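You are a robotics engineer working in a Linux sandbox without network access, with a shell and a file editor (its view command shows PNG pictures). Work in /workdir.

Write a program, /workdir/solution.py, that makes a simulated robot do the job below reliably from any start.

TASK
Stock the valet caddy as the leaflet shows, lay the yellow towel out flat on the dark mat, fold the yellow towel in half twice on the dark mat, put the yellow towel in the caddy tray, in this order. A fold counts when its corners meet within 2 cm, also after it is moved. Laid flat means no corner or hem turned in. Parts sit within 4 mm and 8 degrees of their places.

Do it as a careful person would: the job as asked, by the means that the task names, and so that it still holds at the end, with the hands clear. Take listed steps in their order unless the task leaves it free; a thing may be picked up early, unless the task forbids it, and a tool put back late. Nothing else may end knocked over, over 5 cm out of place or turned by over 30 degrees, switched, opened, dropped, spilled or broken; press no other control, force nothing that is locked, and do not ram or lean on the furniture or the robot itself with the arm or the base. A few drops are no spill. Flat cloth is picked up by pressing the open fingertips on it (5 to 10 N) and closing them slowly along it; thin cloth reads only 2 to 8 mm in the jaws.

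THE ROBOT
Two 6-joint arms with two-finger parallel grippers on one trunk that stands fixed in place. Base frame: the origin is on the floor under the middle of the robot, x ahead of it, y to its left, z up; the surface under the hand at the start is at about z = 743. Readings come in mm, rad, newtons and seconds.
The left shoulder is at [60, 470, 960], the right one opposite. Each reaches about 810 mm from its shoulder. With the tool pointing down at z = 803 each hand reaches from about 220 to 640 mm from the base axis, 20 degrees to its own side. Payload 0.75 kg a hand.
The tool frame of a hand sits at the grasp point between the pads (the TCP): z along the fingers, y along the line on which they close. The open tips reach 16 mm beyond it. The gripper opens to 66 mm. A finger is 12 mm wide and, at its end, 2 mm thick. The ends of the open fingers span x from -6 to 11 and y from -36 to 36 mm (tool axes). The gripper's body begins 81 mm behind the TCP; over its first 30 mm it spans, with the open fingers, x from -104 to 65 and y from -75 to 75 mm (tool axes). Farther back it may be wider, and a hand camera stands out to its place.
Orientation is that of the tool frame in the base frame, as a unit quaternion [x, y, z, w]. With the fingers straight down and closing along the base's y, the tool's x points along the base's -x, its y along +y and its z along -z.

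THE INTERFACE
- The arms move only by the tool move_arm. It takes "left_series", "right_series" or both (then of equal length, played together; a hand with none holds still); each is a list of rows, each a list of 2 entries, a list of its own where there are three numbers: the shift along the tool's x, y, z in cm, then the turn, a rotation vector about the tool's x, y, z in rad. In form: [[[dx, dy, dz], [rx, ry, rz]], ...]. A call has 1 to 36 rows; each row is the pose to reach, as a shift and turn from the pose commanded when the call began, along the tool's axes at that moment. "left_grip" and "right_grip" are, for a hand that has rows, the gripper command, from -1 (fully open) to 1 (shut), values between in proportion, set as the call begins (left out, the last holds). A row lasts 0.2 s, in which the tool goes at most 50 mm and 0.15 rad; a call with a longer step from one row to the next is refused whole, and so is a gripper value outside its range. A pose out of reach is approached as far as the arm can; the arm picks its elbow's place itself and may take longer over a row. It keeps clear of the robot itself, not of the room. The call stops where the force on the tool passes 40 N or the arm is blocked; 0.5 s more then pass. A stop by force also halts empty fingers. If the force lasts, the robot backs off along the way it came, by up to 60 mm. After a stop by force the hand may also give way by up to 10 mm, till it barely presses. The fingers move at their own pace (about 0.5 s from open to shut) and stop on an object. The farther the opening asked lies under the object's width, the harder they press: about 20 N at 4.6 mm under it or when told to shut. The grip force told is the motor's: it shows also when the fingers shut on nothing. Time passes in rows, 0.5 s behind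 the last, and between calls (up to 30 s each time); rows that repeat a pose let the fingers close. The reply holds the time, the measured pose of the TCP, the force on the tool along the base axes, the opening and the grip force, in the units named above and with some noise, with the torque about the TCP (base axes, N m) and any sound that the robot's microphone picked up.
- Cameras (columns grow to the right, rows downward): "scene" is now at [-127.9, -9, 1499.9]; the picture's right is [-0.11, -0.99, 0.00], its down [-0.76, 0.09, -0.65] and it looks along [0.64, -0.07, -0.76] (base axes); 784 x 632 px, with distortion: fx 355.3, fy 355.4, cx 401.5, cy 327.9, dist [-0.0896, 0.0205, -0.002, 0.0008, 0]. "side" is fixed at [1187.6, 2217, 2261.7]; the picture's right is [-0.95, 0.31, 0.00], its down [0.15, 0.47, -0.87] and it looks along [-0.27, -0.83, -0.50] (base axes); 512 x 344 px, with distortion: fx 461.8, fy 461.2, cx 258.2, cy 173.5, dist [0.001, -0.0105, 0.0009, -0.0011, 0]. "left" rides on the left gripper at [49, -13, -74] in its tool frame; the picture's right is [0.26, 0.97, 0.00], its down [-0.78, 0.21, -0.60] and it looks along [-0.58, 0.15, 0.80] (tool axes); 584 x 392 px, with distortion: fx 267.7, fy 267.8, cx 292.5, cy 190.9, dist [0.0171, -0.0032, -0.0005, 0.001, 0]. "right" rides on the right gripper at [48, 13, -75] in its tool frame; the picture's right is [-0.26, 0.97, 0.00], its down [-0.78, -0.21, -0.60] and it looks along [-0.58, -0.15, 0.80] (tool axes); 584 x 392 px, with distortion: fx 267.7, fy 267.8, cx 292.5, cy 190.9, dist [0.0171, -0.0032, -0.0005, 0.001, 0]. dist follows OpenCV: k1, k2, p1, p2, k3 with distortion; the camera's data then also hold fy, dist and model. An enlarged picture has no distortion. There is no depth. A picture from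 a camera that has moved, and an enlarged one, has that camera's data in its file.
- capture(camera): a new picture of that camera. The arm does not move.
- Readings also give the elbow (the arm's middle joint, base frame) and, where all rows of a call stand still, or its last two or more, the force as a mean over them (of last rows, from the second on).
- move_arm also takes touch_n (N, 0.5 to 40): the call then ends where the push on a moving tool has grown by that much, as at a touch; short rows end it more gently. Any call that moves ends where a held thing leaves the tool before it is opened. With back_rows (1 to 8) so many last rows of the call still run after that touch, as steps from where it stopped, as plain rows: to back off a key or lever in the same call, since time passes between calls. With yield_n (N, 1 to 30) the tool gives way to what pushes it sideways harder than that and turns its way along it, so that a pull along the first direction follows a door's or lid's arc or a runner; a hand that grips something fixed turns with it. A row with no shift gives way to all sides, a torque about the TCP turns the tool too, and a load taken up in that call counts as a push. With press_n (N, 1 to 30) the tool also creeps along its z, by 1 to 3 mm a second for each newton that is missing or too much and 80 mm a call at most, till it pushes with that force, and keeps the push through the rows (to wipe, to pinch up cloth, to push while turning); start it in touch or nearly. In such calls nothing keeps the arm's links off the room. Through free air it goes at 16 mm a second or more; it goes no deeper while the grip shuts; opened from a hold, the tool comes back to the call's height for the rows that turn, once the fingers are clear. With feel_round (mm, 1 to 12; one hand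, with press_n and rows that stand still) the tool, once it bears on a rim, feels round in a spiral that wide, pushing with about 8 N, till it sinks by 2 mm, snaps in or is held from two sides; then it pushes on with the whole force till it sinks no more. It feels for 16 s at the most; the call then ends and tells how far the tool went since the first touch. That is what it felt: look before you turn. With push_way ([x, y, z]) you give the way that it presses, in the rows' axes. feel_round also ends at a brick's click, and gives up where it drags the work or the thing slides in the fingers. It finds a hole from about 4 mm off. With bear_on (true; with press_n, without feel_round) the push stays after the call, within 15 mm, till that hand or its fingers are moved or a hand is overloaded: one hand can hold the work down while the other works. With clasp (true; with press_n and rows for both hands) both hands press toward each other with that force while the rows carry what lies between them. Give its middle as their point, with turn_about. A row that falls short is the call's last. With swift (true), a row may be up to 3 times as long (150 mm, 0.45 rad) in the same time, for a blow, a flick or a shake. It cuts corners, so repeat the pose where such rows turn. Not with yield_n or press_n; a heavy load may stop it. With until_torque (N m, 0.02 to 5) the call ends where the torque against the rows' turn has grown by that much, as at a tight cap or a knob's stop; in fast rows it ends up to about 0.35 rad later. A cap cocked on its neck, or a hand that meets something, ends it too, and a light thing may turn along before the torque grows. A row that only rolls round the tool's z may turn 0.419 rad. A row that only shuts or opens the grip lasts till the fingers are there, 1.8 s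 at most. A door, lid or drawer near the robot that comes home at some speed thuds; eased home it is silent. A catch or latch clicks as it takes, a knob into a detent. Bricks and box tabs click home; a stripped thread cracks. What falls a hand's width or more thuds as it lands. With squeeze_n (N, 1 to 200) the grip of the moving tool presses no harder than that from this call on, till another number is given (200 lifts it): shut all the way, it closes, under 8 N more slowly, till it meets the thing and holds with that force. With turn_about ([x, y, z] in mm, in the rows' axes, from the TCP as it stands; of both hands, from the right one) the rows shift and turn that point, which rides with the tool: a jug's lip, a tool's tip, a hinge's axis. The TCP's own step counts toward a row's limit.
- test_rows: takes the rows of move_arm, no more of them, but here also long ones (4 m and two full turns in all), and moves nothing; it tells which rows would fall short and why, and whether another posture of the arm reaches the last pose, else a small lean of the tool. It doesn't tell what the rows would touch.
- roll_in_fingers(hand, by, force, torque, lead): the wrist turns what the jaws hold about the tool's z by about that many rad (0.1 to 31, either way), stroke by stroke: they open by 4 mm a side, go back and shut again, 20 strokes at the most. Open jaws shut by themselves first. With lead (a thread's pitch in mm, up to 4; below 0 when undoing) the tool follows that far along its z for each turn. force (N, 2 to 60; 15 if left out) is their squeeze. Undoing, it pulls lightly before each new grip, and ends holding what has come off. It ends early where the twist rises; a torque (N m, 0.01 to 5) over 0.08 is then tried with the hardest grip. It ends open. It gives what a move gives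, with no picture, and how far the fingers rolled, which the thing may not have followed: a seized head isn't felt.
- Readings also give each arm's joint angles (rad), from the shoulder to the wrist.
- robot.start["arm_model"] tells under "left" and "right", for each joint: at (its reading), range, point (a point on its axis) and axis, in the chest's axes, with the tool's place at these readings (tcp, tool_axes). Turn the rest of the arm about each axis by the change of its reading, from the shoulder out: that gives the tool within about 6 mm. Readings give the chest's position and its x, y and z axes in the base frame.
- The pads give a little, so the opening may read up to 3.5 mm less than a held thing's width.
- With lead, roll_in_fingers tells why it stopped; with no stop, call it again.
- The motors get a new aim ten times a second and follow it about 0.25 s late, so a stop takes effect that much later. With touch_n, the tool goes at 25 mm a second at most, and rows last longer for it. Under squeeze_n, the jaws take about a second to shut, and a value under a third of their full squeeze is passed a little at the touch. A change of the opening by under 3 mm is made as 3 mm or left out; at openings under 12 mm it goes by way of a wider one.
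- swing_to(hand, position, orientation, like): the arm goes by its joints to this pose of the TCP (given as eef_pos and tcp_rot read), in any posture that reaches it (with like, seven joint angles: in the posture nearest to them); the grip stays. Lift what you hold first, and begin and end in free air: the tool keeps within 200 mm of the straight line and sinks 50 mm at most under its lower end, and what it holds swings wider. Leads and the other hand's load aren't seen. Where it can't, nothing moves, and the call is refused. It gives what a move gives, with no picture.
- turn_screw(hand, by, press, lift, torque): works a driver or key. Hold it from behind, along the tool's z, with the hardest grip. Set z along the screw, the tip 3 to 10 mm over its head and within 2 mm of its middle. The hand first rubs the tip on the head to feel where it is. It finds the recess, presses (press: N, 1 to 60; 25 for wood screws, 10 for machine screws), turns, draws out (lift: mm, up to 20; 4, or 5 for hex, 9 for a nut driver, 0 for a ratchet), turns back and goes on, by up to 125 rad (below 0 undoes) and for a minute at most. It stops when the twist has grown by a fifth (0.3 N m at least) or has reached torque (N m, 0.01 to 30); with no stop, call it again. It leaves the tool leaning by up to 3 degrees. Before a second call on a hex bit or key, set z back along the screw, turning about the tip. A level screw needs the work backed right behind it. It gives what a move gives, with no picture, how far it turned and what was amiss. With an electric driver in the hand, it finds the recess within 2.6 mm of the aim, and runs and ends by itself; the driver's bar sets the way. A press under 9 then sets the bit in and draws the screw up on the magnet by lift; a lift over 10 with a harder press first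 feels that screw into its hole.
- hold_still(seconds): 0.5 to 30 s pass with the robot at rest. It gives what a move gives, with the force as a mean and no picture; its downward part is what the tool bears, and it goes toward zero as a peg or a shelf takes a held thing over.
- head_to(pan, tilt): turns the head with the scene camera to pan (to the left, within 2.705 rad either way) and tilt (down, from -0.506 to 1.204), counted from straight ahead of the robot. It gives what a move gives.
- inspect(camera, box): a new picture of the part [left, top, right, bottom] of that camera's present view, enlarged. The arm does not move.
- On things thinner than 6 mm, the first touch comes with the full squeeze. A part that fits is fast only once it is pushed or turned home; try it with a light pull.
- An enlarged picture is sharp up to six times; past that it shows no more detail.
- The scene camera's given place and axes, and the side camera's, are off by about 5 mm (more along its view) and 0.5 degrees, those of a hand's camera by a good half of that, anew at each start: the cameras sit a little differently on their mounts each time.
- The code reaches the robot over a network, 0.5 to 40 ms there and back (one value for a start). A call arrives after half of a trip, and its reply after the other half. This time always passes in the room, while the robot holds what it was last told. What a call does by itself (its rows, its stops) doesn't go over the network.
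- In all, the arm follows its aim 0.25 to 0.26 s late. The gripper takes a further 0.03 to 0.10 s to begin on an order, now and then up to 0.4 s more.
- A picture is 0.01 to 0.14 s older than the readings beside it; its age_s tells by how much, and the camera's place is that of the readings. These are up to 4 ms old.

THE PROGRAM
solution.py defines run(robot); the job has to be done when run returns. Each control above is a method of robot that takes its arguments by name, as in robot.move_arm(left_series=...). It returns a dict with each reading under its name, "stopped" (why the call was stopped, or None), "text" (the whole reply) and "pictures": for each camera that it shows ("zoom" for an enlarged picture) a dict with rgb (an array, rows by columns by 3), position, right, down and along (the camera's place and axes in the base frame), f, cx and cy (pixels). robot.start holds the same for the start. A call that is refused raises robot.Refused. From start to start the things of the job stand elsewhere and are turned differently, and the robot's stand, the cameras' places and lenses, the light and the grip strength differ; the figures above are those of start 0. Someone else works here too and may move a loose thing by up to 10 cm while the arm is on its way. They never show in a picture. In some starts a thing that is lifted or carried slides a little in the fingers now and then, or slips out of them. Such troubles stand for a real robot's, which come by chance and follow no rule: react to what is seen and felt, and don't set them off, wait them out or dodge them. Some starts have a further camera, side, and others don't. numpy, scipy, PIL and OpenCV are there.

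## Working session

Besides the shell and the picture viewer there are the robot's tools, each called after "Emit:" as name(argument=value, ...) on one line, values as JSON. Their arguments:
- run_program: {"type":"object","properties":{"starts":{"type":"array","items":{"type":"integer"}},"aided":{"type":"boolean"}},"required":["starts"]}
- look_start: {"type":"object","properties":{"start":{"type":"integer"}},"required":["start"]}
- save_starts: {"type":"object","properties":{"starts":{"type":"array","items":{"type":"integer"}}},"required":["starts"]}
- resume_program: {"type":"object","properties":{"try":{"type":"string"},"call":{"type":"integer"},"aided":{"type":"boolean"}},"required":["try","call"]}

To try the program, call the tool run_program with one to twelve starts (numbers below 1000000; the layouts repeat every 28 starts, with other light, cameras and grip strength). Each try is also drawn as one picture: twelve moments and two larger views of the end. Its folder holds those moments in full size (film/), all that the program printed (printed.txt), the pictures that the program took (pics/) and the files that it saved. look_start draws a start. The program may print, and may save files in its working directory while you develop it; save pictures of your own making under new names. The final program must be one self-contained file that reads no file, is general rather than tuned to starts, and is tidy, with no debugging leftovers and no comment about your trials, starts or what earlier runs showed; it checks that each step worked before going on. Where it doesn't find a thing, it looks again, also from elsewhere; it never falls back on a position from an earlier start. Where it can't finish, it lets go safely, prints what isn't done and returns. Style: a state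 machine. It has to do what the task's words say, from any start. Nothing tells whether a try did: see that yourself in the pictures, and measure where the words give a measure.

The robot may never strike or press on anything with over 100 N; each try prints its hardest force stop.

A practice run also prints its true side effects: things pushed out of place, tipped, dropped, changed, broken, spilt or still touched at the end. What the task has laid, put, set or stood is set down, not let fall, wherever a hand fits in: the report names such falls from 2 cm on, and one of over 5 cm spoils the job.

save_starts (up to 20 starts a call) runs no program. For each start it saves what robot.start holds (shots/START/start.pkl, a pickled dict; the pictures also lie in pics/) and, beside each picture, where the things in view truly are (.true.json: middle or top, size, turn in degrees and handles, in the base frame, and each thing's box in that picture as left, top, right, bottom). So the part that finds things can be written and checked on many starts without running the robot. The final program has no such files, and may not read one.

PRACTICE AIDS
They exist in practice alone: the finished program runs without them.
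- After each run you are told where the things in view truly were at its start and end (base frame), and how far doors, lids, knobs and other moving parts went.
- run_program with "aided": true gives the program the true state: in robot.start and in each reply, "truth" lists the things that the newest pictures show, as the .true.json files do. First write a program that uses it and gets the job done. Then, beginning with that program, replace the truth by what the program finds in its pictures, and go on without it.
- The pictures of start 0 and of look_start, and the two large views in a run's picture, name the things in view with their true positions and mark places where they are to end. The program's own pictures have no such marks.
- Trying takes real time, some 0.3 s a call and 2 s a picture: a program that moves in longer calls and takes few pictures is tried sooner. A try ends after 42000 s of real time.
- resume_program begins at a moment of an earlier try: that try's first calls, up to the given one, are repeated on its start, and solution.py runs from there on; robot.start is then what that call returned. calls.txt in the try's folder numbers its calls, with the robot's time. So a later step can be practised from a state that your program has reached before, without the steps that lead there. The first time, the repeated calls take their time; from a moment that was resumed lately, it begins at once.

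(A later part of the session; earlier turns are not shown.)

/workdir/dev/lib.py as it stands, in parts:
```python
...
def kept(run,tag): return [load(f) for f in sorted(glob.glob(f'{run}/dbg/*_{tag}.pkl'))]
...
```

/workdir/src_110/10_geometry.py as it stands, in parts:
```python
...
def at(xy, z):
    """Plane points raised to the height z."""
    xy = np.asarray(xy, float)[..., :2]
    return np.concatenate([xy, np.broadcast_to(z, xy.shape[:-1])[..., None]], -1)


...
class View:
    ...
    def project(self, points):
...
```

```bash
cd /workdir; cat src/50_handling.py; cat dev/dry2.py; cat dev/b.sh dev/x.sh dev/r.sh
```

```text
# ---------------------------------------------------------------- handling the parts

HOVER_Z = 905.0     # the open fingers clear the bottles


def hand_points(opening):
    """Points on the fingers, the camera and the gripper's body, in the tool's axes."""
    points = []
    for (z0, xs0, ys0), (z1, xs1, ys1) in zip(FINGER_SECTIONS, FINGER_SECTIONS[1:]):
        for share in np.linspace(0, 1, 5):
            xs, ys = (np.add(a, share * np.subtract(b, a)) for a, b in ((xs0, xs1), (ys0, ys1)))
            points += [[x, side * (opening / 2 + y), z0 + share * (z1 - z0)] for side in (1, -1)
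                       for x in np.linspace(*xs, 3) for y in np.linspace(*ys, 3)]
    points += [[x, y, -62] for x in (35, 55, 75) for y in (-35, 0, 35)]
    points += [[x, y, -81] for x in np.linspace(-104, 65, 9) for y in np.linspace(-75, 75, 7)]
    return np.array(points + [[-104, y, z] for y in (-25, 0, 25) for z in (-105, -130, -150)])


def clearance(place, opening, standing):
    """How far the hand at a place stays from the robot's deck and the standing parts."""
    points, body = place.world(hand_points(opening)), place.world(BODY_POINTS)
    gaps = [np.maximum(body[:, 0] - DECK_X, body[:, 2] - DECK_Z) - 10]
    for shape, foot in standing:
        apart, above = length(points[:, :2] - foot[:2]), points[:, 2] - foot[2]
        gaps += [np.maximum(apart - shape.radius, above - shape.height + shape.cap),
                 np.maximum(apart - shape.top_radius, above - shape.height)]
    return np.concatenate(gaps).min()


@dataclass
class Load:
    """How an upright part sits in the fingers: its foot in the tool's axes, and how far the
    tool leans along its heading."""
    part: Part
    foot: np.ndarray
    pitch: float

    @classmethod
    def planned(cls, part, pitch):
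        return cls(part, part.shape.grip * np.array([math.sin(pitch), 0.0, math.cos(pitch)]), pitch)

    @property
    def shape(self):
        return self.part.shape

    @property
    def axis(self):
        return -np.array([math.sin(self.pitch), 0.0, math.cos(self.pitch)])

    @property
    def opening(self):
        return 2 * self.shape.radius + 11

    def place(self, foot, yaw):
        """The tool's place with the part upright on this foot."""
        place = Place(np.zeros(3), yaw, self.pitch * heading(yaw))
        return place.shifted(foot - place.world(self.foot))


def ranked_grips(arm, loads, foot, standing):
    """Pairs of load and tool place for a part standing on this foot, the best first."""
    found = []
    for load, roll in itertools.product(loads, np.arange(-2.6, 2.61, 0.13)):
        place = load.place(foot, arm.azimuth(foot) + roll)
        gap = clearance(place, load.opening, standing)
        found.append((min(gap, 8) + 0.3 * min(gap, 25) - 20 * abs(load.pitch) - 0.7 * abs(roll), load, place))
    spare = at(10 * heading(arm.azimuth(foot)), 50.0)
    for _, load, place in sorted(found, key=lambda entry: -entry[0]):
        if arm.reaches(place, place.shifted(spare)):
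            yield load, place


def best_grip(rig, arm, loads, foot, standing):
    for load, place in itertools.islice(ranked_grips(arm, loads, foot, standing), 60):
        if foot[0] > DECK_X + 90 or rig.allows(arm, place.shifted([-4.0, 0.0, 0.0])):
            trace('  grip gap', clearance(place, load.opening, standing), 'pitch', load.pitch, 'roll', place.yaw - arm.azimuth(foot))  # dev
            return load, place
    raise Trouble(f"the {arm.name} hand does not reach {np.round(foot)}")


def grips(part):
    return [Load.planned(part, pitch) for pitch in (0.0, 0.12, -0.12, 0.25, -0.25, 0.4, -0.4)]


def measure_held(view, tool, load, play):
    """The load as the hand's picture shows it, however far it has slid along its axis and
    within some play across it; None if the part's edges do not show."""
    def changed(values, slide):
        foot = load.foot - (slide + values[3]) * load.axis + [values[0], values[2], 0.0]
        return replace(load, foot=foot, pitch=load.pitch + (values[0] - values[1]) / load.shape.height)

    def edges(moved):
        return part_edges(load.shape, tool.world(moved.foot), tool.axes @ moved.axis, view.origin)

    spans = [play, 2.5, play / 3, 3.5]
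    fits = [(*fit_edges(view, lambda values: edges(changed(values, slide)), spans, load.part.colour), slide)
            for slide in (0, 6, -6, 12, 18, 24, 30, 36)]
    values, contrast, slide = max(fits, key=lambda fit: fit[1] * (1 - 0.005 * abs(fit[2])))
    trace('  held', values, slide, contrast)  # dev
    return replace(changed(values, slide), pitch=load.pitch) if contrast > 0.2 else None


def felt_load(arm):
    """The load as the fingers' opening tells it: as it was, slid down to its cap, or gone."""
    load, shape = arm.load, arm.load.shape
    if abs(arm.width - 2 * shape.radius) < 7:
        return load
    if abs(arm.width - 2 * shape.top_radius) < 6:
        slide = max(shape.height - shape.cap + load.foot @ load.axis, 0.0)
        return replace(load, foot=load.foot - slide * load.axis)
    return None


def feel_load(arm):
    arm.load = felt_load(arm)
    if arm.load is None:
        raise Trouble("a part is not in the fingers")


def check_load(rig, arm, play=1.2):
    """Makes sure that the part is still in the fingers, and takes in how it sits there."""
    feel_load(arm)
    view = rig.look(arm)
    keep('held', view, tool=arm.place, load=(arm.load.foot, arm.load.pitch, arm.load.shape.height), part=arm.load.part.name)  # dev
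    arm.load = measure_held(view, arm.place, arm.load, play) or arm.load
    return view


def pick_up(rig, arm, part, foot, loads, standing):
    """Takes an upright part, after a close look for it, and lifts it a little."""
    for _ in range(3):
        load, place = best_grip(rig, arm, loads, foot, standing)
        hover = arm.within_reach(place.at_height(HOVER_Z))
        rig.travel(arm, hover, height=HOVER_Z + 30, opening=load.opening, pause=2)
        view = rig.look(arm)
        xy, sure = find_parts([view], [part], foot[:2] - 110, foot[:2] + 110)[part]
        keep('hover', view, part=part.name, foot=foot)  # dev
        seen = measure_standing(view, part, at(xy, foot[2])) if sure > 0.35 else None
        trace(part.colour, 'seen', sure, xy - foot[:2], None if seen is None else seen - foot)  # dev
        if seen is None:
            break
        moved, foot = length(seen - foot), seen
        if moved < 15:
            return grasp(rig, arm, load, foot, place.yaw)
    raise Trouble(f"the {part.name} is not where it was")


def grasp(rig, arm, load, foot, yaw):
    place = load.place(foot, yaw)
    above = place.at_height(foot[2] + load.shape.height + TIP + 10)
    rig.go({arm: above}, speed=80, pause=3)
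    rig.settle(arm, above, within=2.0)
    if rig.move({arm: place}, touch_n=14, pause=2) and arm.place.point[2] > place.point[2] + 8:
        rig.go({arm: above}, speed=80)
        raise Trouble("the fingers met something on the way down")
    rig.settle(arm, place, within=2.0, tries=2)
    rig.stay([arm], 3, opening=0.0)
    up = UP @ arm.place.axes
    arm.load = Load(load.part, arm.place.local(foot) * [1, 0, 1], math.atan2(-up[0], -up[2]))
    trace('  shut', arm.width, arm.place.local(foot), up * 1000)  # dev
    rig.move({arm: arm.load.place(foot + 25 * UP, yaw)}, speed=80, pause=1)
    check_load(rig, arm, play=4.0)


def carry(rig, arm, foot, yaw, standing, lowest=BENCH_Z + 25):
    """Brings the held part's foot to a point, as low as the standing parts allow."""
    load, here = arm.load, arm.place
    start = here.world(load.foot)
    shares = np.linspace(0, 1, 40)
    track = start + shares[:, None] * (foot - start)
    level = max(lowest, start[2], foot[2])
    for level in np.arange(level, BENCH_Z + 165, 15):
        places = [load.place(at(point, level), here.yaw + share * (yaw - here.yaw))
                  for point, share in zip(track, shares)]
        if (all(clearance(place, arm.width, standing) > 25 for place in places)
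                and np.all(track[:, 0] > DECK_X + load.shape.radius + 20)
                and all(level > other[2] + shape.height + 22
                        or length(track[:, :2] - other[:2]).min() > shape.radius + load.shape.radius + 25
                        for shape, other in standing)):
            break
    path = [arm.within_reach(load.place(at(start, level), here.yaw)),
            arm.within_reach(load.place(at(foot, level), yaw)), load.place(foot, yaw)]
    trace('  carry at', level)  # dev
    for goal, speed in zip(path, (100, 180, 80)):
        goal = goal.shifted(goal.axes @ (load.foot - arm.load.foot))
        if length(goal.point - arm.place.point) > 6:
            stopped = rig.move({arm: goal}, speed=speed, pause=2)
            feel_load(arm)
            if stopped:
                raise Trouble(f"a carry ended early: {stopped}")


def release(rig, arm):
    """Opens a little and draws the fingers straight up off the part."""
    load, arm.load = arm.load, None
    rig.stay([arm], 3, opening=load.opening - 2)
    here = arm.place
    rise = here.world(load.foot)[2] + load.shape.height + TIP + 15 - here.point[2]
    rig.go({arm: here.shifted(0.4 * rise * UP)}, speed=50)
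    rig.go({arm: arm.within_reach(here.shifted(rise * UP))}, speed=100)
    rig.go({arm: arm.within_reach(here.at_height(HOVER_Z + 30))})


def set_down(rig, arm, spot, standing):
    """Stands the held part on a spot and lets go; returns its foot."""
    yaw = best_grip(rig, arm, [arm.load], spot, standing)[1].yaw
    carry(rig, arm, spot + 30 * UP, yaw, standing)
    check_load(rig, arm)
    rig.go({arm: arm.load.place(spot + 10 * UP, yaw)}, speed=50, pause=1)
    for _ in range(3):
        rig.move({arm: arm.load.place(spot - 3 * UP, yaw)}, touch_n=12, pause=2)
        foot = arm.place.world(arm.load.foot)
        trace('  set', foot - spot, arm.force)  # dev
        if foot[2] < spot[2] + 3:
            break
    release(rig, arm)
    return at(foot, spot[2])


def sink_into(rig, arm, hole, yaw):
    """Lowers the held part into a hole; tells whether it went in and down to the bottom."""
    load, rim = arm.load, at(hole, BLOCK_Z)
    for height in (12, 6):
        rig.go({arm: load.place(rim + height * UP, yaw)}, speed=40, pause=3)
    rig.settle(arm, load.place(rim + 6 * UP, yaw), load.foot, within=0.8, tries=4)
    here = arm.place
    stopped = rig.move({arm: here.shifted(rim - 9 * UP - here.world(load.foot))}, touch_n=14, pause=2)
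    trace('  enter', bool(stopped), arm.place.world(load.foot) - rim, arm.force)  # dev
    if arm.place.world(load.foot)[2] > BLOCK_Z - 4.5:
        return False
    for _ in range(3):
        stopped = rig.move({arm: load.place(at(hole, HOLE_Z), yaw)}, touch_n=14, pause=2)
        trace('  sink', bool(stopped), arm.place.world(load.foot) - rim, arm.force)  # dev
        if arm.place.world(load.foot)[2] < HOLE_Z + 6:
            break
    return arm.place.world(load.foot)[2] < HOLE_Z + 14


"""dry2.py [-v] [-f] layouts.. : kinematic dry run of the towel states (-f: from the flat towel on)"""
from mock import *
import lib,traceback
g=vars(lib); nop=lambda *a,**k:None
g.update(towel=lambda *a:np.zeros((4,3)),scene=nop,jaws=nop,snap=nop,closeup=nop,fold_dist=lambda *a:np.zeros(6),refresh_truth=nop,examine=nop,trace=lambda *a:print(*a) if '-v' in sys.argv else None,has_cloth=lambda *a:True)
def rect(c,w,h,a=0.): return Frame(np.array(c,float),a).world(np.array([[1,1],[-1,1],[-1,-1],[1,-1]])*[w/2,h/2])
_lead=lib.lead
def dry(n):
    var=int(os.environ.get('VAR',2)); g['VARIANT']=lambda j:var; off=np.array(eval(os.environ.get('OFF','0,0')),float)
    job=make(n); rig=job.rig; L,R=rig.arms; job.locate_caddy=lambda *a:rig.rest(R)
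    te,sk=job.take_end,job.seek_towel
    def take():
        o=te(); q=job.towel.quad(); job.far=(q[0]+q[3])/2-[95,0]
        rig.polys=[rect(job.far-[80,0],160,163)]
        return o
    def seek():
        if rig.state=='FOLD_ONCE': rig.polys=[rect(job.left_at+[0,30]+off/3,320,163)]
        return sk()
    job.take_end,job.seek_towel=take,seek
    st=State.FIND_TOWEL; c=job.mat.world([110,370]); rig.polys=[c+np.array([[-160,0],[-60,-100],[80,-70],[80,70],[-60,100]])]; seq=[]
    spot=job.on_mat_near(EASY_REACH); spot2=spot
    if '-f' in sys.argv: rig.polys=[rect(spot2+off,320,320)]; job.left_at=spot; job.towel=1; job.spreads=2
    try:
        while st is not State.DONE and len(seq)<34:
            rig.state=st.name; rig.taut=268
            if st is State.DOUBLE: h=L.place.tip[:2]; rig.polys=[h+np.array([[0,0],[-90,-290],[0,-380],[90,-290]])]; rig.taut=330
            if st is State.TAKE_SECOND: h=L.place.tip[:2]; rig.polys=[h+np.array([[0,0],[-215,-215],[0,-430]])]
            if st is State.OPEN_OUT: rig.polys=[rect(spot+off+[15,0],290,320)]
            if st is State.SPREAD: spot2=EASY_REACH if job.mat_is_far() and job.hem_to_take()==NEAR_HEM else spot; rig.polys=[rect(spot2+off,320,320) if job.spreads else rect(spot2+off-[15,0],290,320)]
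            if st is State.CHECK_TRAY: rig.polys=[rect(job.caddy.world(TRAY_MIDDLE),160,160,job.caddy.yaw)]
            seq.append(st.name); st=getattr(job,st.name.lower())()
        print(n,LAYOUTS[n][0],var,'ok',len(seq),spot,round(rig.maxlean,2))
    except Exception as e:
        tb=traceback.extract_tb(sys.exc_info()[2]); print(n,LAYOUTS[n][0],var,seq[-1],repr(e)[:150],[(f.name,f.lineno) for f in tb[1:5]])
    for k,v in rig.worst.items():
        if v[0]<{'floor':12,'hands':6,'deck':5,'parts':15}[k[0]]: print('    ',k,v)
    sys.stdout.flush(); return job
if __name__=='__main__':
    for n in [int(a) for a in sys.argv[1:] if a.isdigit()]: dry(n)
#!/bin/bash
# b.sh exp1 exp2 ... : concatenates experiments and builds
cd /workdir; rm -f /tmp/exp.py; for f in "$@"; do cat exp/$f.py >> /tmp/exp.py; done; python3 dev/build.py /tmp/exp.py
#!/bin/bash
# x.sh RUN CALL exp : builds a resumed experiment
cd /workdir/dev; python3 mkres.py $1:$2; cd ..; dev/b.sh res x $3; date
#!/bin/bash
cd /workdir; date +%T; dev/l.sh "${1:-TOWEL|ERR|FOLD}|CRASH|Trouble|Error" | sed 's/\.00\?\b//g' | cut -d' ' -f3- | cut -c1-170; cd dev; python3 vk.py ${2:-p} 4
```

```bash
cd /workdir; ls runs | tail -20; d=$(ls -d runs/110_start257); grep -n "" $d/log.txt | sed -n 1,400p | grep -v "settle\|  down\|pressed" | awk 'NR>25 && NR<75' | cut -c1-220
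```

```text
104_start230
105_start230
106_start230
107_start230
108_start230
109_start230
110_start252
110_start253
110_start254
110_start255
110_start256
110_start257
110_start258
110_start261
110_start262
110_start265
110_start271
110_start274
111_start230
112_start230
28:[65 116s 135r]   set [0.11,0.37,1.07] [-0.2,1.1,11.3]
29:[69 121s 140r] == SEAT_PART
30:[69 121s 140r] SAVED job
31:[70 124s 144r]   grip gap 344.69 pitch 0.00 roll -0.00
32:[70 124s 144r]   grip gap 45.00 pitch 0.00 roll -0.00
33:[72 128s 149r] orange seen 0.84 [0.0,-3.0] [-0.34,-0.86,0.0]
36:[75 136s 157r]   shut 40.20 [0.4,-0.4,64.4] [-2.0,-1.2,-1000.0]
37:[77 138s 161r]   held [-0.2,1.51,0.2,2.79] -6 0.65
38:[77 138s 161r]   grip gap 344.52 pitch 0.00 roll -0.00
39:[77 138s 161r]   carry at 810.00
40:[81 145s 172r]   held [0.22,2.33,0.15,-0.76] 0 0.56
41:[81 145s 172r] caddy contrast 0.45
42:[81 145s 172r]   caddy moved [-0.24,0.08] 0.96
46:[86 153s 183r]   enter False [1.2,-0.2,-8.4] [1.7,-0.1,1.2]
47:[87 154s 186r]   sink False [0.9,-0.3,-29.9] [6.1,0.3,11.9]
48:[92 159s 191r] RESULT orange [-1.3,126.4] 808.00 0 [531.00,-583.00,760.00]
49:[93 159s 192r]   seated orange 0.80
50:[93 159s 192r] == NEXT_PART
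51:[93 159s 192r] SAVED job
52:[93 159s 192r] == HAND_OVER
53:[93 159s 192r] SAVED job
54:[94 162s 195r]   grip gap 29.16 pitch 0.00 roll -0.39
55:[96 165s 199r] red seen 0.88 [3.0,3.0] [4.58,-2.22,0.0]
58:[99 172s 206r]   shut 40.20 [-1.1,-0.3,64.0] [1.6,0.4,-1000.0]
59:[101 173s 209r]   held [-0.6,-0.16,0.86,-0.12] 0 0.42
60:[101 173s 209r]   grip gap 42.95 pitch -0.00 roll -0.00
61:[101 173s 209r]   carry at 848.00
62:[105 180s 219r]   held [0.22,0.37,-0.05,0.06] 0 0.60
63:[107 183s 224r]   set [0.04,-1.18,0.83] [2.4,-2.7,9.3]
64:[111 188s 229r] == SEAT_PART
65:[111 188s 229r] SAVED job
66:[112 191s 232r]   grip gap 19.03 pitch -0.12 roll 2.21
67:[112 191s 233r]   grip gap 49.45 pitch -0.12 roll -0.00
68:[114 195s 237r] red seen 0.75 [-3.0,-3.0] [-0.84,0.0,0.0]
72:[118 205s 248r]   shut 39.90 [-9.4,-0.2,60.2] [118.6,-0.4,-992.9]
73:[120 206s 250r]   held [0.07,0.12,0.02,-1.34] 0 0.67
74:[120 206s 251r]   grip gap 12.65 pitch -0.12 roll 2.08
75:[120 206s 251r]   carry at 900.00
76:[124 216s 266r]   held [-0.18,0.68,0.05,4.54] -6 0.62
77:[124 216s 266r] caddy contrast 0.42
78:[124 216s 266r]   caddy moved [2.11,-1.2] 10.44
83:[130 226s 281r]   enter False [-1.0,0.2,-10.6] [1.1,0.6,0.7]
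84:[131 227s 283r]   sink True [-1.2,0.2,-23.5] [5.4,-0.4,-2.8]
85:[132 229s 286r]   sink False [-1.2,-0.2,-28.1] [-13.0,0.1,-0.1]
86:[137 233s 291r] RESULT red [65.9,127.1] 808.00 0 [531.00,-583.00,760.00]
87:[138 233s 292r]   seated red 0.73
88:[138 233s 292r] == NEXT_PART
89:[138 233s 292r] SAVED job
90:[138 233s 292r] == HAND_OVER
```

```bash
cd /workdir; grep -n "black" runs/110_start257/log.txt | cut -c1-200 | head -40; sed -n '/^def measure_standing/,/^def [a-z_]*caddy/p' src/40_kit.py | head -60; sed -n '/^def fit_edges/,/^def /p' src/*.py | head -60
```

```text
14:[52 89s 102r] parts [blue,[461.9,306.3],0.91] [orange,[320.9,342.3],1.01] [red,[350.9,183.3],0.83] [black,[389.9,264.3],0.75] [white,[323.9,114.3],0.84] [green,[338.9,267.3],0.76] [purple,[383.9,12
230:[302 494s 634r] black seen 0.68 [0.0,0.0] [-1.58,1.7,0.0]
243:[319 521s 662r] black seen 0.31 [0.0,0.0] None
251:[332 544s 687r] parts [black,[344.9,54.3],0.33]
252:[340 552s 698r] parts [black,[344.9,54.3],0.10]
253:[349 569s 717r] parts [black,[494.9,-488.7],0.53]
260:[351 574s 723r] black seen 0.87 [-12.0,3.0] None
268:[364 601s 750r] parts [black,[305.9,-2.7],0.74]
269:[373 630s 780r] parts [black,[305.9,0.3],0.42]
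270:[382 647s 798r] parts [black,[494.9,-488.7],0.93]
277:[384 654s 805r] black seen 0.88 [-12.0,3.0] None
285:[397 683s 835r] parts [black,[305.9,-2.7],0.63]
286:[405 694s 849r] parts [black,[305.9,-2.7],0.21]
287:[415 721s 877r] parts [black,[539.9,-515.7],0.49]
294:[417 726s 881r] black seen 0.51 [24.0,-15.0] None
302:[430 750s 908r] parts [black,[308.9,0.3],0.56]
303:[438 775s 934r] parts [black,[308.9,0.3],0.22]
304:[447 803s 962r] parts [black,[494.9,-488.7],0.83]
311:[449 809s 967r] black seen 0.89 [-12.0,3.0] None
319:[462 847s 1006r] parts [black,[305.9,-2.7],0.58]
320:[470 859s 1021r] parts [black,[305.9,-2.7],0.38]
321:[479 884s 1047r] parts [black,[308.9,0.3],0.39]
328:[481 890s 1053r] black seen 0.30 [0.0,-3.0] None
336:[495 928s 1089r] parts [black,[257.9,150.3],0.15]
337:[503 939s 1102r] parts [black,[305.9,24.3],0.31]
338:[513 971s 1134r] parts [black,[494.9,-488.7],0.53]
345:[515 979s 1142r] black seen 0.86 [-12.0,3.0] None
353:[528 1001s 1166r] parts [black,[305.9,-2.7],0.78]
354:[536 1009s 1175r] parts [black,[305.9,0.3],0.32]
355:[545 1022s 1191r] parts [black,[476.9,-461.7],0.33]
362:[547 1028s 1195r] black seen 0.71 [3.0,-18.0] None
370:[560 1050s 1216r] parts [black,[341.9,57.3],0.18]
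371:[568 1058s 1226r] parts [black,[587.9,21.3],0.07]
372:[577 1074s 1240r] parts [black,[494.9,-491.7],0.52]
379:[579 1079s 1245r] black seen 0.87 [-12.0,6.0] None
387:[592 1106s 1270r] parts [black,[305.9,-2.7],0.75]
388:[601 1135s 1298r] parts [black,[308.9,0.3],0.39]
389:[610 1151s 1315r] parts [black,[494.9,-488.7],0.94]
396:[612 1157s 1322r] black seen 0.88 [-12.0,3.0] None
404:[625 1186s 1352r] parts [black,[305.9,-2.7],0.64]
def measure_standing(view, part, foot):
    """The foot of an upright part, refined on its edges; None if they do not show."""
    shift, contrast = fit_edges(
        view, lambda shift: part_edges(part.shape, foot + at(shift, 0.0), UP, view.origin), [10, 10], part.colour)
    return foot + at(shift, 0.0) if contrast > 0.22 else None


def without(view, shape, foot, axis=UP):
    """A copy of a view in which a part counts as hiding what is behind it."""
    side = unit(np.cross(axis, [1.0, 0.0, 0.0]))
    circle = ring(1.0)[:, 0] @ [side, np.cross(axis, side)]
    sections = ((0.0, shape.radius), (shape.shoulder, shape.radius), (shape.height, shape.top_radius))
    return view.behind([np.vstack([foot + z * axis + (radius + 2) * circle for z, radius in sections])])


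def find_caddy(views, low, high):
def fit_edges(view, model, spans, colour=None):
    """The values, each within its span, at which the model's edge segments best meet edges
    in the picture, and the contrast along them there. With a colour, each segment has a third
    point, on the side where that colour is to be."""
    spans = np.array(spans, float)
    values = np.zeros(len(spans))
    steps = np.linspace(-1, 1, {2: 61, 3: 21, 4: 11}[len(spans)])
    trials = np.array(list(itertools.product(steps, repeat=len(spans))), np.float32)
    like = likeness(view.rgb, colour) if colour else None
    for share in (1.0, 0.25, 0.08):
        segments = model(values)
        seen = view.sees(segments[:, 0])
        if seen.sum() < 12:
            return values, 0.0
        pixels = view.project(segments[seen])
        normals = across(unit(pixels[:, 1] - pixels[:, 0]))
        shifts = np.array([((view.project(model(values + change)[seen, 0]) - pixels[:, 0]) * normals).sum(1)
                           for change in np.diag(share * spans)], np.float32)
        reach = math.ceil(np.abs(shifts).sum(0).max()) + 8
        spots = pixels[:, :1] + np.arange(-reach, reach, 0.25)[:, None] * normals[:, None]

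        def slope(image, width):
            return ndimage.gaussian_filter1d(pick(image, spots), 4 * width, axis=1, order=1) * 10 * width

        light = ndimage.gaussian_filter1d(pick(view.rgb, spots).mean(2), 16, axis=1)
        strength = np.sqrt(np.tanh(2 * length(slope(view.rgb, 1.0)) / (light + 25)) / 2)
        if colour:
            inward = np.sign(((pixels[:, 2] - pixels[:, 0]) * normals).sum(1))
            strength *= 1 + 0.8 * np.clip(1.5 * inward[:, None] * slope(like, 1.5), -1, 0.4)
        strength *= pick(view.free, spots) > 0.99
        stride = 4 * (steps[1] - steps[0]) * np.abs(shifts).mean(1).max()
        strength = ndimage.maximum_filter1d(strength, 1 + 2 * int(stride / 2), axis=1)
        scores = strength[np.arange(len(pixels)), np.rint((trials @ shifts + reach) * 4).astype(int)]
        best = (scores.mean(1) - 0.01 * ((values / spans + share * trials) ** 2).sum(1)).argmax()
        values = values + share * spans * trials[best]
    return values, float(scores[best].mean() ** 2)


def part_edges(shape, foot, axis, eye):
```

```bash
cd /workdir; sed -n 228,252p runs/110_start257/log.txt | cut -c1-200; sed -n '/^def find_parts/,/^def measure_standing/p' src/40_kit.py; sed -n '/^def likeness/,/^def /p' src/*.py | head -50; cat dev/lib.py | head -60
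```

```text
[299 489s 629r] SAVED job
[300 492s 631r]   grip gap 134.65 pitch 0.00 roll -0.00
[302 494s 634r] black seen 0.68 [0.0,0.0] [-1.58,1.7,0.0]
[303 496s 635r]   settle [-0.63,-0.25] 1.08 4.31
[304 499s 638r]   settle [-0.36,-0.53] -1.87 5.94
[305 500s 639r]   shut 23.80 [0.5,-0.6,63.0] [-0.4,-1.1,-1000.0]
[307 502s 641r]   held [-0.8,-2.18,0.71,0.76] 0 0.61
[307 502s 642r]   grip gap 42.74 pitch 0.00 roll -0.00
[307 502s 642r]   carry at 773.00
[310 506s 647r]   held [-0.24,-1.75,-0.11,0.58] 0 0.53
[312 509s 651r]   set [0.95,-0.08,-0.16] [1.5,-3.0,9.1]
[316 513s 654r] == SEAT_PART
[316 513s 654r] SAVED job
[317 516s 658r]   grip gap 13.16 pitch 0.00 roll 0.26
[317 516s 658r]   grip gap 44.14 pitch 0.00 roll -0.00
[319 521s 662r] black seen 0.31 [0.0,0.0] None
[319 521s 662r] TROUBLE the touch-up paint stick is not where it was
[319 521s 662r] == FIND_CADDY
[319 521s 662r] SAVED job
[321 525s 667r] caddy 0.53 [523.6,-581.9]
[323 528s 671r] caddy contrast 0.37
[324 533s 675r] == FIND_PARTS
[324 533s 675r] SAVED job
[332 544s 687r] parts [black,[344.9,54.3],0.33]
[340 552s 698r] parts [black,[344.9,54.3],0.10]
def find_parts(views, parts, low, high, level=BENCH_Z):
    """Where the parts stand within a rectangle, and how sure each is (0 to 1)."""
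    step = 3.0
    grid = plan_grid(np.subtract(low, 40), np.add(high, 40), step)
    totals, weights = ({part: np.zeros(grid.shape[:2]) for part in parts} for _ in range(2))

    def mean_over(image, radius, inner=None):
        offsets = length(plan_grid([-36, -36], [37, 37], step))
        kernel = ((offsets <= radius) & (offsets >= (inner or 0))).astype(np.float32)
        return cv2.filter2D(image, -1, kernel / kernel.sum())

    for view in views:
        for part in parts:
            shape = part.shape
            body = likeness(view.rgb, part.colour) * view.free
            top = likeness(view.rgb, "white") * view.free if shape is BOTTLE else body
            high_up, lower = (at(grid, level + z) for z in (shape.height, 0.85 * shape.shoulder))
            face, rim = view.sample(top, high_up), shape.top_radius
            score = mean_over(face, rim - 3) - 1.1 * mean_over(face, rim + 9, rim + 3)
            if shape is BOTTLE:
                score = np.minimum(score + 0.3, 2 * mean_over(view.sample(body, lower), shape.radius - 2))
            elif part.colour == "black":
                column = [view.sample(body, at(grid, level + z)) for z in (12, 52, 68)]
                flank = sum(mean_over(face, rim - 4) - 0.8 * mean_over(face, rim + 12, rim + 4)
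                            for face in column) / len(column)
                score = ramp(flank, 0.0, 0.3) * 1.8 * (roundness(view, grid, level + shape.height, rim) - 0.3)
            elif part.colour == "white":
                capped = sum(likeness(view.rgb, other.colour) for other in PARTS if other.shape is BOTTLE)
                score = score - 3 * mean_over(view.sample(capped, high_up), rim + 7)
            weight = mean_over(view.sample(view.free, high_up), rim + 6) > 0.97
            weight = weight * ramp(-unit(high_up - view.origin)[..., 2], 0.45, 0.75)
            totals[part] += weight * np.maximum(score, 0)
            weights[part] += weight
    found = {}
    for part in parts:
        scores = totals[part] / (weights[part] + 0.3) * np.all((grid >= low) & (grid <= high), -1)
        best = np.unravel_index(scores.argmax(), scores.shape)
        found[part] = grid[best], float(scores[best])
    return found


def measure_standing(view, part, foot):
def likeness(rgb, colour):
    """How much each pixel looks like a colour, from 0 to 1."""
    hue, saturation, value = cv2.split(cv2.cvtColor(blurred(rgb, 0.8) / 255, cv2.COLOR_RGB2HSV))
    light = np.percentile(value, 85)
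    if colour == "white":
        return ramp(saturation, 0.13, 0.07) * ramp(value, 0.85 * light, 1.12 * light)
    if colour == "black":
        around = cv2.morphologyEx(value, cv2.MORPH_CLOSE, np.ones((45, 45)))
        return ramp(value / (around + 0.02), 0.8, 0.55) * ramp(saturation * value, 0.1, 0.06)
    middle, tolerance, least = HUES[colour]
    return (ramp(np.abs((hue - middle + 180) % 360 - 180), 1.2 * tolerance, 0.8 * tolerance)
            * ramp(saturation, 0.85 * least, 1.15 * least) * ramp(value, 0.08, 0.16))


def plan_grid(low, high, step):
"""offline access to the program's code and to kept data"""
import glob,pickle,sys,os,json
import numpy as np, cv2
sys.path.insert(0,'/workdir/dev')
from common import truth,start,loadpic,grid
np.set_printoptions(linewidth=200,suppress=True,precision=2)
def trace(*a): pass
def keep(*a,**k): pass
for _f in sorted(glob.glob('/workdir/src/*.py')): exec(compile(open(_f).read(),_f,'exec'),globals())
def unpack(o):
    if isinstance(o,tuple) and len(o)==2 and isinstance(o[0],str):
        if o[0]=='View':
            v=View.__new__(View); v.__dict__.update(o[1]); v.rgb=cv2.imdecode(v.rgb,1); v.free=cv2.imdecode(v.free,0)>0; return v
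        if o[0] in('Frame','Place'): return globals()[o[0]](**o[1])
    if isinstance(o,list): return [unpack(x) for x in o]
    if isinstance(o,dict): return {k:unpack(x) for k,x in o.items()}
    return o
def load(f): return unpack(pickle.load(open(f,'rb')))
def kept(run,tag): return [load(f) for f in sorted(glob.glob(f'{run}/dbg/*_{tag}.pkl'))]
def calls(run):
    out=[]; f=open(run+'/calls.pkl','rb')
    while True:
        try: out.append(pickle.load(f))
        except Exception: return out
def runs(n): return sorted(glob.glob(f'/workdir/runs/{n:03d}_*'),key=lambda r:int(r.split('start')[-1].split('_')[0]) if r.split('start')[-1].split('_')[0].isdigit() else 0)
class FakeRobot:
    def __init__(s,st): s.start=st
```

```bash
cd /workdir/dev; cat > t1.py <<'E'
from lib import *
ks=[k for k in kept('/workdir/runs/110_start257','hover') if 'touch-up' in k['part']]
ims=[]
for k in ks[:3]+ks[6:7]+ks[-2:]:
    v=k['obj']; t=k['truth']['touch-up paint stick']['centre']; im=v.rgb.copy()
    for p,c in ((k['foot'],(255,0,0)),(np.r_[t[:2],743],(0,255,0))):
        u=v.project(np.array(p,float)); cv2.circle(im,tuple(int(x) for x in u),3,c,1)
    print(k['n'],k['foot'],t); ims.append(im)
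cv2.imwrite('/workdir/view/a.png',np.vstack([np.hstack(ims[i:i+2]) for i in (0,2,4)])[...,::-1])
E
python3 t1.py; sed -n '/^def roundness/,/^def find_parts/p' ../src/40_kit.py
```

```text
302 [389.94 264.26 740.  ] [394.0, 265.0, 782.0]
319 [310.08  -0.62 743.  ] [315.0, -1.0, 785.0]
351 [ 494.94 -488.74  740.  ] [315.0, -1.0, 785.0]
481 [308.94   0.26 743.  ] [315.0, -1.0, 785.0]
677 [ 494.94 -488.74  740.  ] [315.0, -1.0, 785.0]
709 [308.94   0.26 743.  ] [315.0, -1.0, 785.0]
def roundness(view, grid, z, radius):
    """How well a level circle about each point of a grid shows as an edge, from 0 to 1."""
    step = round(grid[1, 0, 0] - grid[0, 0, 0])
    points = at(plan_grid(grid[0, 0], grid[-1, -1] + 0.5, 1.0), z)
    slope = np.gradient(blurred(np.log(view.sample(blurred(view.rgb.mean(2), 0.7), points) + 12), 0.8))
    strength = np.tanh(np.hypot(*slope) / 0.04) * view.sees(points)
    offsets = plan_grid([-16, -16], [17, 17], 1.0)
    band = np.exp(-((length(offsets) - radius) / 1.2) ** 2)
    slope_angle, band_angle = np.arctan2(*slope), np.arctan2(offsets[..., 0], offsets[..., 1])
    match = sum(cv2.filter2D(strength * wave(2 * slope_angle), -1, band * wave(2 * band_angle) / band.sum())
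                for wave in (np.cos, np.sin))
    return ndimage.maximum_filter(match, step)[::step, ::step]


def find_parts(views, parts, low, high, level=BENCH_Z):
```

View /workdir/view/a.png

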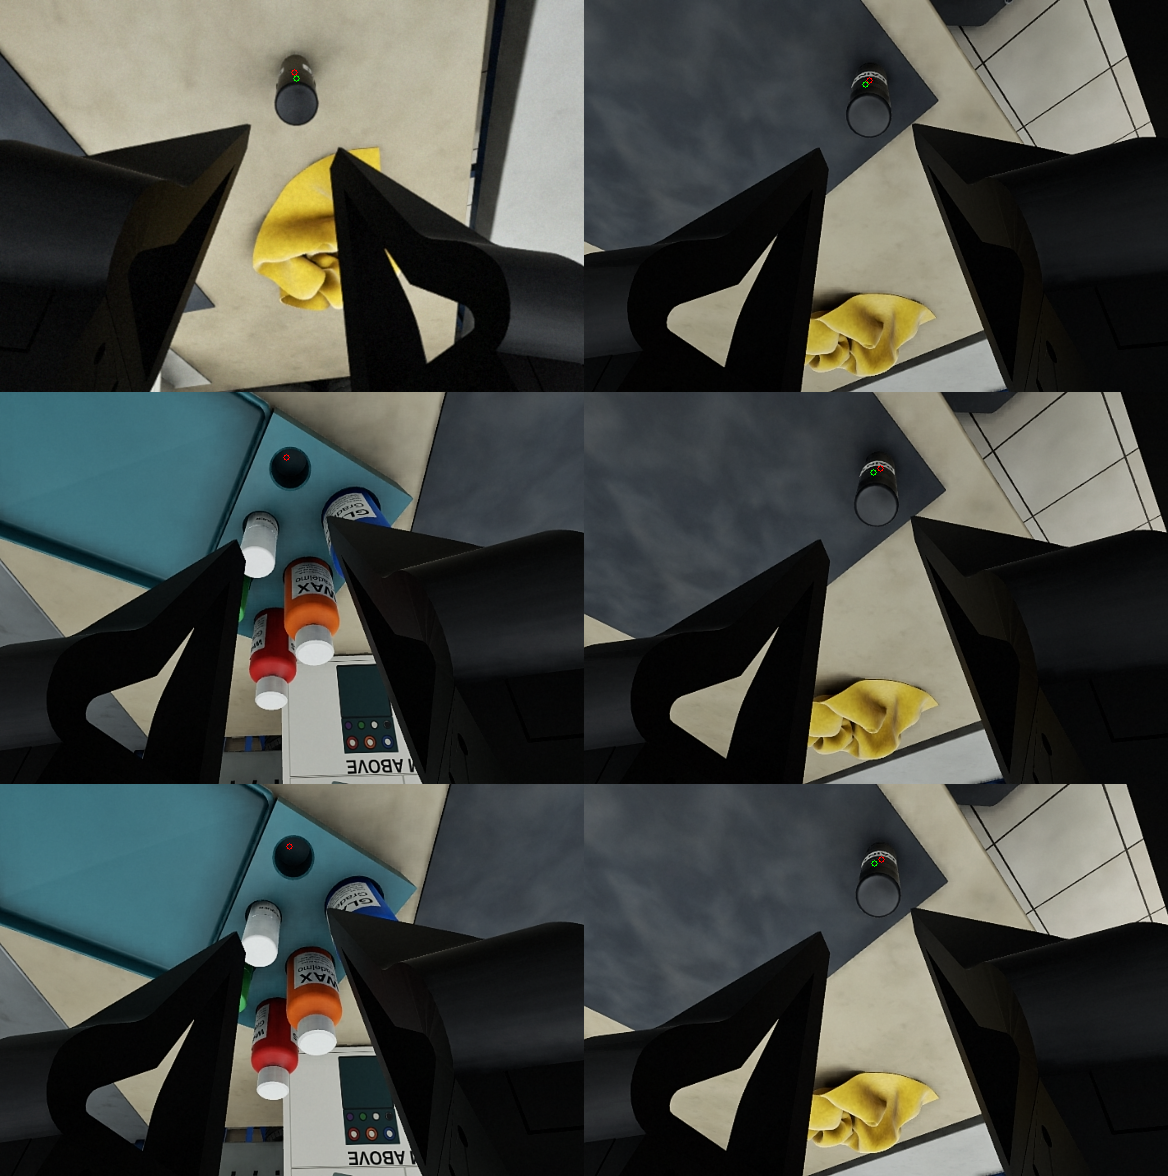

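```bash
cd /workdir; sed -n 1,60p src/40_kit.py; sed -n '/^class View/,/^def [a-z]/p' src/10_geometry.py; sed -n 1,75p src/10_geometry.py | grep -n "^def\|^class"; cat dev/mock.py
```

```text
# ---------------------------------------------------------------- seeing the kit

@dataclass(frozen=True)
class Shape:
    """A turned part: its size, and the height above its foot at which it is gripped."""
    height: float
    radius: float
    top_radius: float
    shoulder: float
    cap: float
    grip: float


BOTTLE = Shape(height=120.0, radius=21.0, top_radius=12.3, shoulder=88.0, cap=16.0, grip=66.0)
STICK = Shape(height=85.0, radius=12.0, top_radius=12.0, shoulder=85.0, cap=0.0, grip=65.0)


@dataclass(frozen=True)
class Part:
    name: str
    shape: Shape
    colour: str


PARTS = [Part("glass cleaner bottle", BOTTLE, "blue"), Part("wax bottle", BOTTLE, "orange"),
         Part("wheel cleaner bottle", BOTTLE, "red"), Part("touch-up paint stick", STICK, "black"),
         Part("lacquer stick", STICK, "white"), Part("door seal stick", STICK, "green"),
         Part("lock oil stick", STICK, "purple")]
# Hue and its tolerance in degrees, and the least saturation.
HUES = {"red": (0, 11, 0.5), "orange": (22, 10, 0.55), "yellow": (47, 14, 0.36), "green": (127, 28, 0.25),
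        "teal": (188, 14, 0.25), "blue": (220, 14, 0.5), "purple": (270, 22, 0.22)}

# The caddy in its own frame: a block with holes, and the tray toward -y.
BLOCK_Z, HOLE_Z, TRAY_Z, RIM_Z = 780.0, 748.0, 744.0, 766.0
BLOCK = np.array([[-102.0, 42.0], [102.0, 42.0], [102.0, 161.0], [-102.0, 161.0]])
TRAY_MIDDLE, TRAY_HALF = np.array([0.0, -59.0]), 96.0
HOLES = {BOTTLE: np.array([[x, 126.5] for x in (-68.0, 0.0, 68.0)]),
         STICK: np.array([[x, 67.5] for x in (-76.5, -25.5, 25.5, 76.5)])}
HOLE_PLAY = 2.0


def ramp(value, low, high):
    return np.clip((value - low) / (high - low), 0, 1)


def likeness(rgb, colour):
    """How much each pixel looks like a colour, from 0 to 1."""
    hue, saturation, value = cv2.split(cv2.cvtColor(blurred(rgb, 0.8) / 255, cv2.COLOR_RGB2HSV))
    light = np.percentile(value, 85)
    if colour == "white":
        return ramp(saturation, 0.13, 0.07) * ramp(value, 0.85 * light, 1.12 * light)
    if colour == "black":
        around = cv2.morphologyEx(value, cv2.MORPH_CLOSE, np.ones((45, 45)))
        return ramp(value / (around + 0.02), 0.8, 0.55) * ramp(saturation * value, 0.1, 0.06)
    middle, tolerance, least = HUES[colour]
    return (ramp(np.abs((hue - middle + 180) % 360 - 180), 1.2 * tolerance, 0.8 * tolerance)
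            * ramp(saturation, 0.85 * least, 1.15 * least) * ramp(value, 0.08, 0.16))


def plan_grid(low, high, step):
class View:
    """A picture with the place and lens of the camera that took it."""

    def __init__(self, picture):
        self.rgb = np.ascontiguousarray(picture["rgb"])
        self.origin = np.array(picture["position"], float)
        u, _, v = np.linalg.svd(np.array([picture["right"], picture["down"], picture["along"]]))
        self.axes = (u @ v).T
        self.lens = np.array([[picture["f"], 0, picture["cx"]],
                              [0, picture.get("fy", picture["f"]), picture["cy"]], [0, 0, 1.0]])
        self.distortion = np.array(picture.get("dist", np.zeros(5)), float)
        self.size = np.array(self.rgb.shape[1::-1])
        self.free = np.ones(self.rgb.shape[:2], bool)       # not hidden by the fingers

    def project(self, points):
        local = (np.asarray(points, float) - self.origin) @ self.axes
        depth = np.maximum(local[..., 2], 1e-3)
        x, y = local[..., 0] / depth, local[..., 1] / depth
        square = np.minimum(x * x + y * y, 4.0)
        k1, k2, p1, p2, k3 = self.distortion
        gain = 1 + square * (k1 + square * (k2 + square * k3))
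        x, y = np.clip(x, -9, 9), np.clip(y, -9, 9)
        u = x * gain + 2 * p1 * x * y + p2 * (square + 2 * x * x)
        v = y * gain + 2 * p2 * x * y + p1 * (square + 2 * y * y)
        return np.stack([u, v], -1) * self.lens.diagonal()[:2] + self.lens[:2, 2]

    def sight(self, pixels):
        """The directions of pixels in the camera's own axes."""
        pixels = np.asarray(pixels, float)
        flat = cv2.undistortPoints(pixels.reshape(-1, 1, 2), self.lens, self.distortion)
        return at(flat.reshape(pixels.shape), 1.0)

    def on_level(self, pixels, z):
        rays = self.sight(pixels) @ self.axes.T
        return self.origin + rays * ((z - self.origin[2]) / np.minimum(rays[..., 2:], -1e-3))

    def sample(self, image, points, outside=0.0):
        return pick(image, self.project(points), outside)

    def behind(self, bodies):
        """A copy in which convex bodies, each given by points, hide a part of the picture."""
        hidden = np.zeros(self.free.shape, np.uint8)
        for points in bodies:
            pixels = self.project(points).clip(-5000, 5000).round().astype(np.int32)
            cv2.fillConvexPoly(hidden, cv2.convexHull(pixels), 1)
        view = copy.copy(self)
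        view.free = self.free & ~grown(hidden, 0.02 * self.lens[0, 0])
        return view

    def sees(self, points):
        return self.sample(self.free.astype(np.float32), points) > 0.99


def pick(image, pixels, outside=0.0):
3:def turned(vector):
8:def turn_of(matrix):
13:def length(vector):
17:def unit(vector):
22:def wrap(angle):
26:def bearing(vector):
30:def heading(angle):
34:def across(vector):
40:def at(xy, z):
47:class Frame:
64:class Place:
"""kinematic dry run: reach, clearances and exceptions only"""
from lib import *
import lib
S0=start(0)
class MockRig(Rig):
    def __init__(s):
        super().__init__(FakeRobot(S0)); s.polys=[]; s.maxlean=0; s.taut=1e9; s.standing=[]; s.worst={}; s.state=''
        for a in s.arms: a.width=66.
        s.pic={a:S0['pictures'][a.name] for a in s.arms}; s.eyes={a:a.eye(View(s.pic[a])) for a in s.arms}
    def note(s,kind,v,info):
        k=(kind,s.state)
        if v<s.worst.get(k,(1e9,))[0]: s.worst[k]=(round(float(v)),info)
    def move(s,paths,speed=200.,opening=None,pause=0,**o):
        paths={a:p if isinstance(p,list) else [p] for a,p in paths.items()}
        ways=s._steps(paths,speed); now={a:a.place for a in s.arms}
        for ps in zip(*ways.values()):
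            P={**now,**dict(zip(ways,ps))}; s.note('hands',hands_apart(*P.values()),[(np.round(p.tip).tolist(),round(float(p.yaw),2),np.round(p.lean,2).tolist()) for p in P.values()])
        for a,steps in ways.items():
            if opening is not None: a.width=max(opening,2.5)
            pl=[a.solve(q,slack=0.1) for q in steps]
            if any(j is None for j in pl): raise Trouble(f'way out of {a.name} reach {[(np.round(q.tip),q.yaw,q.lean) for q,j in zip(steps,pl) if j is None][0]}')
            for q in steps:
                info=(a.name,np.round(q.tip).tolist(),round(float(q.yaw),2),np.round(q.lean,2).tolist())
                if q.point[2]<900:
                    P=q.world(np.vstack([hand_points(a.width),BODY_POINTS]))
                    s.note('floor',q.world(np.vstack([BODY_POINTS,*[o[4:] for o in a.finger_outlines()]]))[:,2].min()-MAT_Z,info)
                    s.note('deck',np.maximum(P[:,0]-DECK_X,P[:,2]-DECK_Z).min(),info)
                    if q.point[1]<-50: s.note('parts',min(np.maximum(length(P[:,:2]-f[:2])-r,P[:,2]-f[2]-h).min() for sh,f in s.standing for r,h in ((sh.radius,sh.height-sh.cap),(sh.top_radius,sh.height))),info)
            a.joints=pl[-1]; a.told_point,a.told_axes,_=a.forward(a.joints)
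            s.maxlean=max(s.maxlean,*[length(q.lean) for q in steps])
        pull=max(0,span(s)-s.taut)*0.6; w=unit(s.right.place.tip-s.left.place.tip); s.left.force=pull*w; s.right.force=-pull*w
    def stay(s,arms,rows=1,opening=None,**o):
        for a in arms:
            if opening is not None: a.width=max(opening,2.5)
    def press(s,shifts,force,rows,opening=None,**o):
        s.move({a:a.place.shifted(at(v,0.)) for a,v in shifts.items()},opening=opening)
        for a in shifts: a.force=np.array([0,0,9.])
    def wait(s,t): pass
    def enlarge(s,a,v,*p): return v
    def allows(s,a,p): return True
    def look(s,a):
        v=View(s.pic[a]); v.origin,v.axes=a.camera(a.joints,s.eyes[a],a.offsets,a.mount); v.rgb=np.full_like(v.rgb,70)
        for P in s.polys:
            P=np.array(P,float); Q=np.vstack([np.linspace(p,q,20) for p,q in zip(P,np.roll(P,-1,0))])
            cv2.fillPoly(v.rgb,[(v.project(at(Q,CLOTH_Z)).clip(-3000,3000)*8).astype(np.int32)],(220,190,40),cv2.LINE_AA,3)
        return v.behind([a.place.world(o) for o in a.finger_outlines()])
LAYOUTS=pickle.load(open('/workdir/dev/layouts.pkl','rb'))
def make(n):
    mat,c,yaw=LAYOUTS[n]
    job=Job(FakeRobot(S0)); job.rig=MockRig(); job.mat=Frame(np.array(mat,float),0.); job.caddy=Frame(np.array(c),yaw)
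    job.layout=dict(zip(PARTS,np.vstack(list(HOLES.values())))); job.seated=list(PARTS); job.rig.standing=job.standing(); job.visits=Counter()
    return job
```

```bash
cd /workdir; python3 dev/uv.py 110 | cut -c1-200; cat dev/uv.py; cat dev/vp.py
```

```text
265@611 turned 2-1(4,-4,2) 3-4(23,2,-10) held 2-1(4,-4,2) 3-4(36,2,7) 
   placed (-2,1,-2) (-11,-43,17) (-34,-28,14) 
   rough (-3,1,0) (-8,3,24) (-34,-6,4) 
   drawn (5,-12,-2) (-9,8,22) (-36,-6,9) 
   fold2 (3,-14,-1) (-10,25,3) (-39,3,5) 
   held3 (5,-14,-2) (-10,25,2) (-42,2,5) 
   in (5,-13,-3) (-11,23,2) (-32,4,4) 
   tray (4,-13,-2) (-12,23,3) (-32,4,3)
271@450 turned 2-1(-30,5,8) 3-4(7,1,4) held 2-1(-31,4,8) 3-4(5,-3,7) 
   placed (26,-4,-5) (19,-24,17) (12,-28,13) 
   rough (27,-4,-5) (24,-4,-4) (20,-15,1) 
   drawn (35,-18,-1) (19,-1,-5) (17,-11,2) 
   fold2 (33,-19,0) (19,0,-3) (21,-1,1) 
   held3 (34,-19,-2) (22,-1,-4) (24,-4,0) 
   in (24,-9,10) (14,2,0) (11,4,5) 
   tray (23,-10,9) (13,1,-2) (10,4,4) 
271@836 turned 2-1(11,-6,0) 3-4(1,0,1) held 2-1(11,-6,0) 3-4(4,-18,8) !the towel's far end is not to be seen !letting go the hands would meet
"""uv.py RUN [starts]: corner offsets per step. u toward the open long side, v toward the open end (outward positive)"""
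import sys,re,glob,numpy as np,math
run=sys.argv[1]; starts=sys.argv[2:] or sorted((d.split('start')[1] for d in glob.glob(f'/workdir/runs/{run}_start*')),key=int)
f=lambda d:'(%d,%d,%d)'%tuple(np.round(d)) if len(d)==3 else '(%d,%d)'%tuple(np.round(d))
for s in starts:
    order=None; out=[]; laid=None; frame=0; st=''
    for l in open(f'/workdir/runs/{run}_start{s}/log.txt'):
        if '== ' in l: st=l.split('== ')[1].strip()
        if 'LAID' in l: laid=float(l.split()[-2])
        if 'FRAME' in l: frame=float(l.split()[-1])
        if 'TROUBLE' in l and order is not None: out.append('!'+l.split('TROUBLE')[1].strip()[:40])
        m=re.search(r'TOWEL (\S+) (\[\[.*?\]\])',l)
        if '== FOLD_ONCE' in l:
            d=c[:,:2]-c[:,:2].mean(0); order=[int((d@w).argmax()) for w in ([-1,-1],[1,-1],[1,1],[-1,1])]; out.append('\n'+s+'@'+l[1:].split()[0]); laid=None; frame=0
        if '== FIND_TOWEL' in l: order=None
        if not m: continue
        c=np.array(eval(m[2])); tag=m[1]
        if order is None: continue
        L=c[order]
        if np.linalg.norm(L[0]-L[1])>100: continue
        if np.linalg.norm(L[0]-L[3])>120:
            if tag not in('rough','fold1','turned','matched','held'): continue
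            v=(L[0]-L[3])[:2]; v/=np.linalg.norm(v); u=np.array([-v[1],v[0]]); R=np.array([[*u,0],[*v,0],[0,0,1]])
            out.append(f'{tag} 2-1{f(R@(L[1]-L[0]))} 3-4{f(R@(L[2]-L[3])*[1,-1,1])}')
        else:
            if tag in('hang4',): continue
            a=laid if tag in('in','tray','felt_tray','tidied') else frame
            R=np.array([[-math.sin(a),math.cos(a),0],[math.cos(a),math.sin(a),0],[0,0,1]])
            out.append(f'\n   {tag} '+' '.join(f(R@(p-L[1])) for p in L[[0,2,3]]))
    if out: print(' '.join(out).lstrip('\n'))
"""vp.py RUN cols size [starts] : peer pictures with true corners"""
from lib import *
n,cols,sz=map(int,sys.argv[1:4]); ims=[];lab=[]
stages=os.environ.get('ST','mat,tray').split(',')
for r in runs(n):
    s=r.split('start')[-1]
    if sys.argv[4:] and s not in sys.argv[4:]: continue
    for k in kept(r,'peer'):
        if k.get('stage') not in stages: continue
        v=k['obj']; im=v.rgb.copy(); c=np.array(k['truth']['yellow towel']['own_corners'],float)
        for i,p in enumerate(v.project(c[np.argsort(c[:,2])])):
            cv2.circle(im,tuple(int(x) for x in p),7,[(255,0,0),(0,160,0),(0,0,255),(255,0,255)][i],2)
        ims.append(im); lab.append(f"{s} {k['stage']} {k['slant']}")
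grid(ims,cols,'/workdir/view/a.png',size=(sz,sz*3//4),labels=lab)
```

```bash
cd /workdir/dev; cat > t1.py <<'E'
from lib import *
ims=[]
for r in ('110_start271','110_start265'):
  for k in kept('/workdir/runs/'+r,'lower'):
    v=k['obj']; im=v.rgb.copy(); c=np.array(k['truth']['yellow towel']['own_corners'],float)
    im[~v.free]=im[~v.free]//2+np.array([60,0,0],np.uint8)
    for p,col in [(at(k['guess'],745.),(255,0,0))]+[(p,(0,255,0)) for p in c]:
        u=v.project(np.array(p,float)); cv2.circle(im,tuple(int(x) for x in u),4,col,1)
    ims.append(im)
ims.append(0*im)
cv2.imwrite('/workdir/view/a.png',np.vstack([np.hstack(ims[i:i+2]) for i in (0,2)])[...,::-1])
E
python3 t1.py
```

```text
(no output)
```

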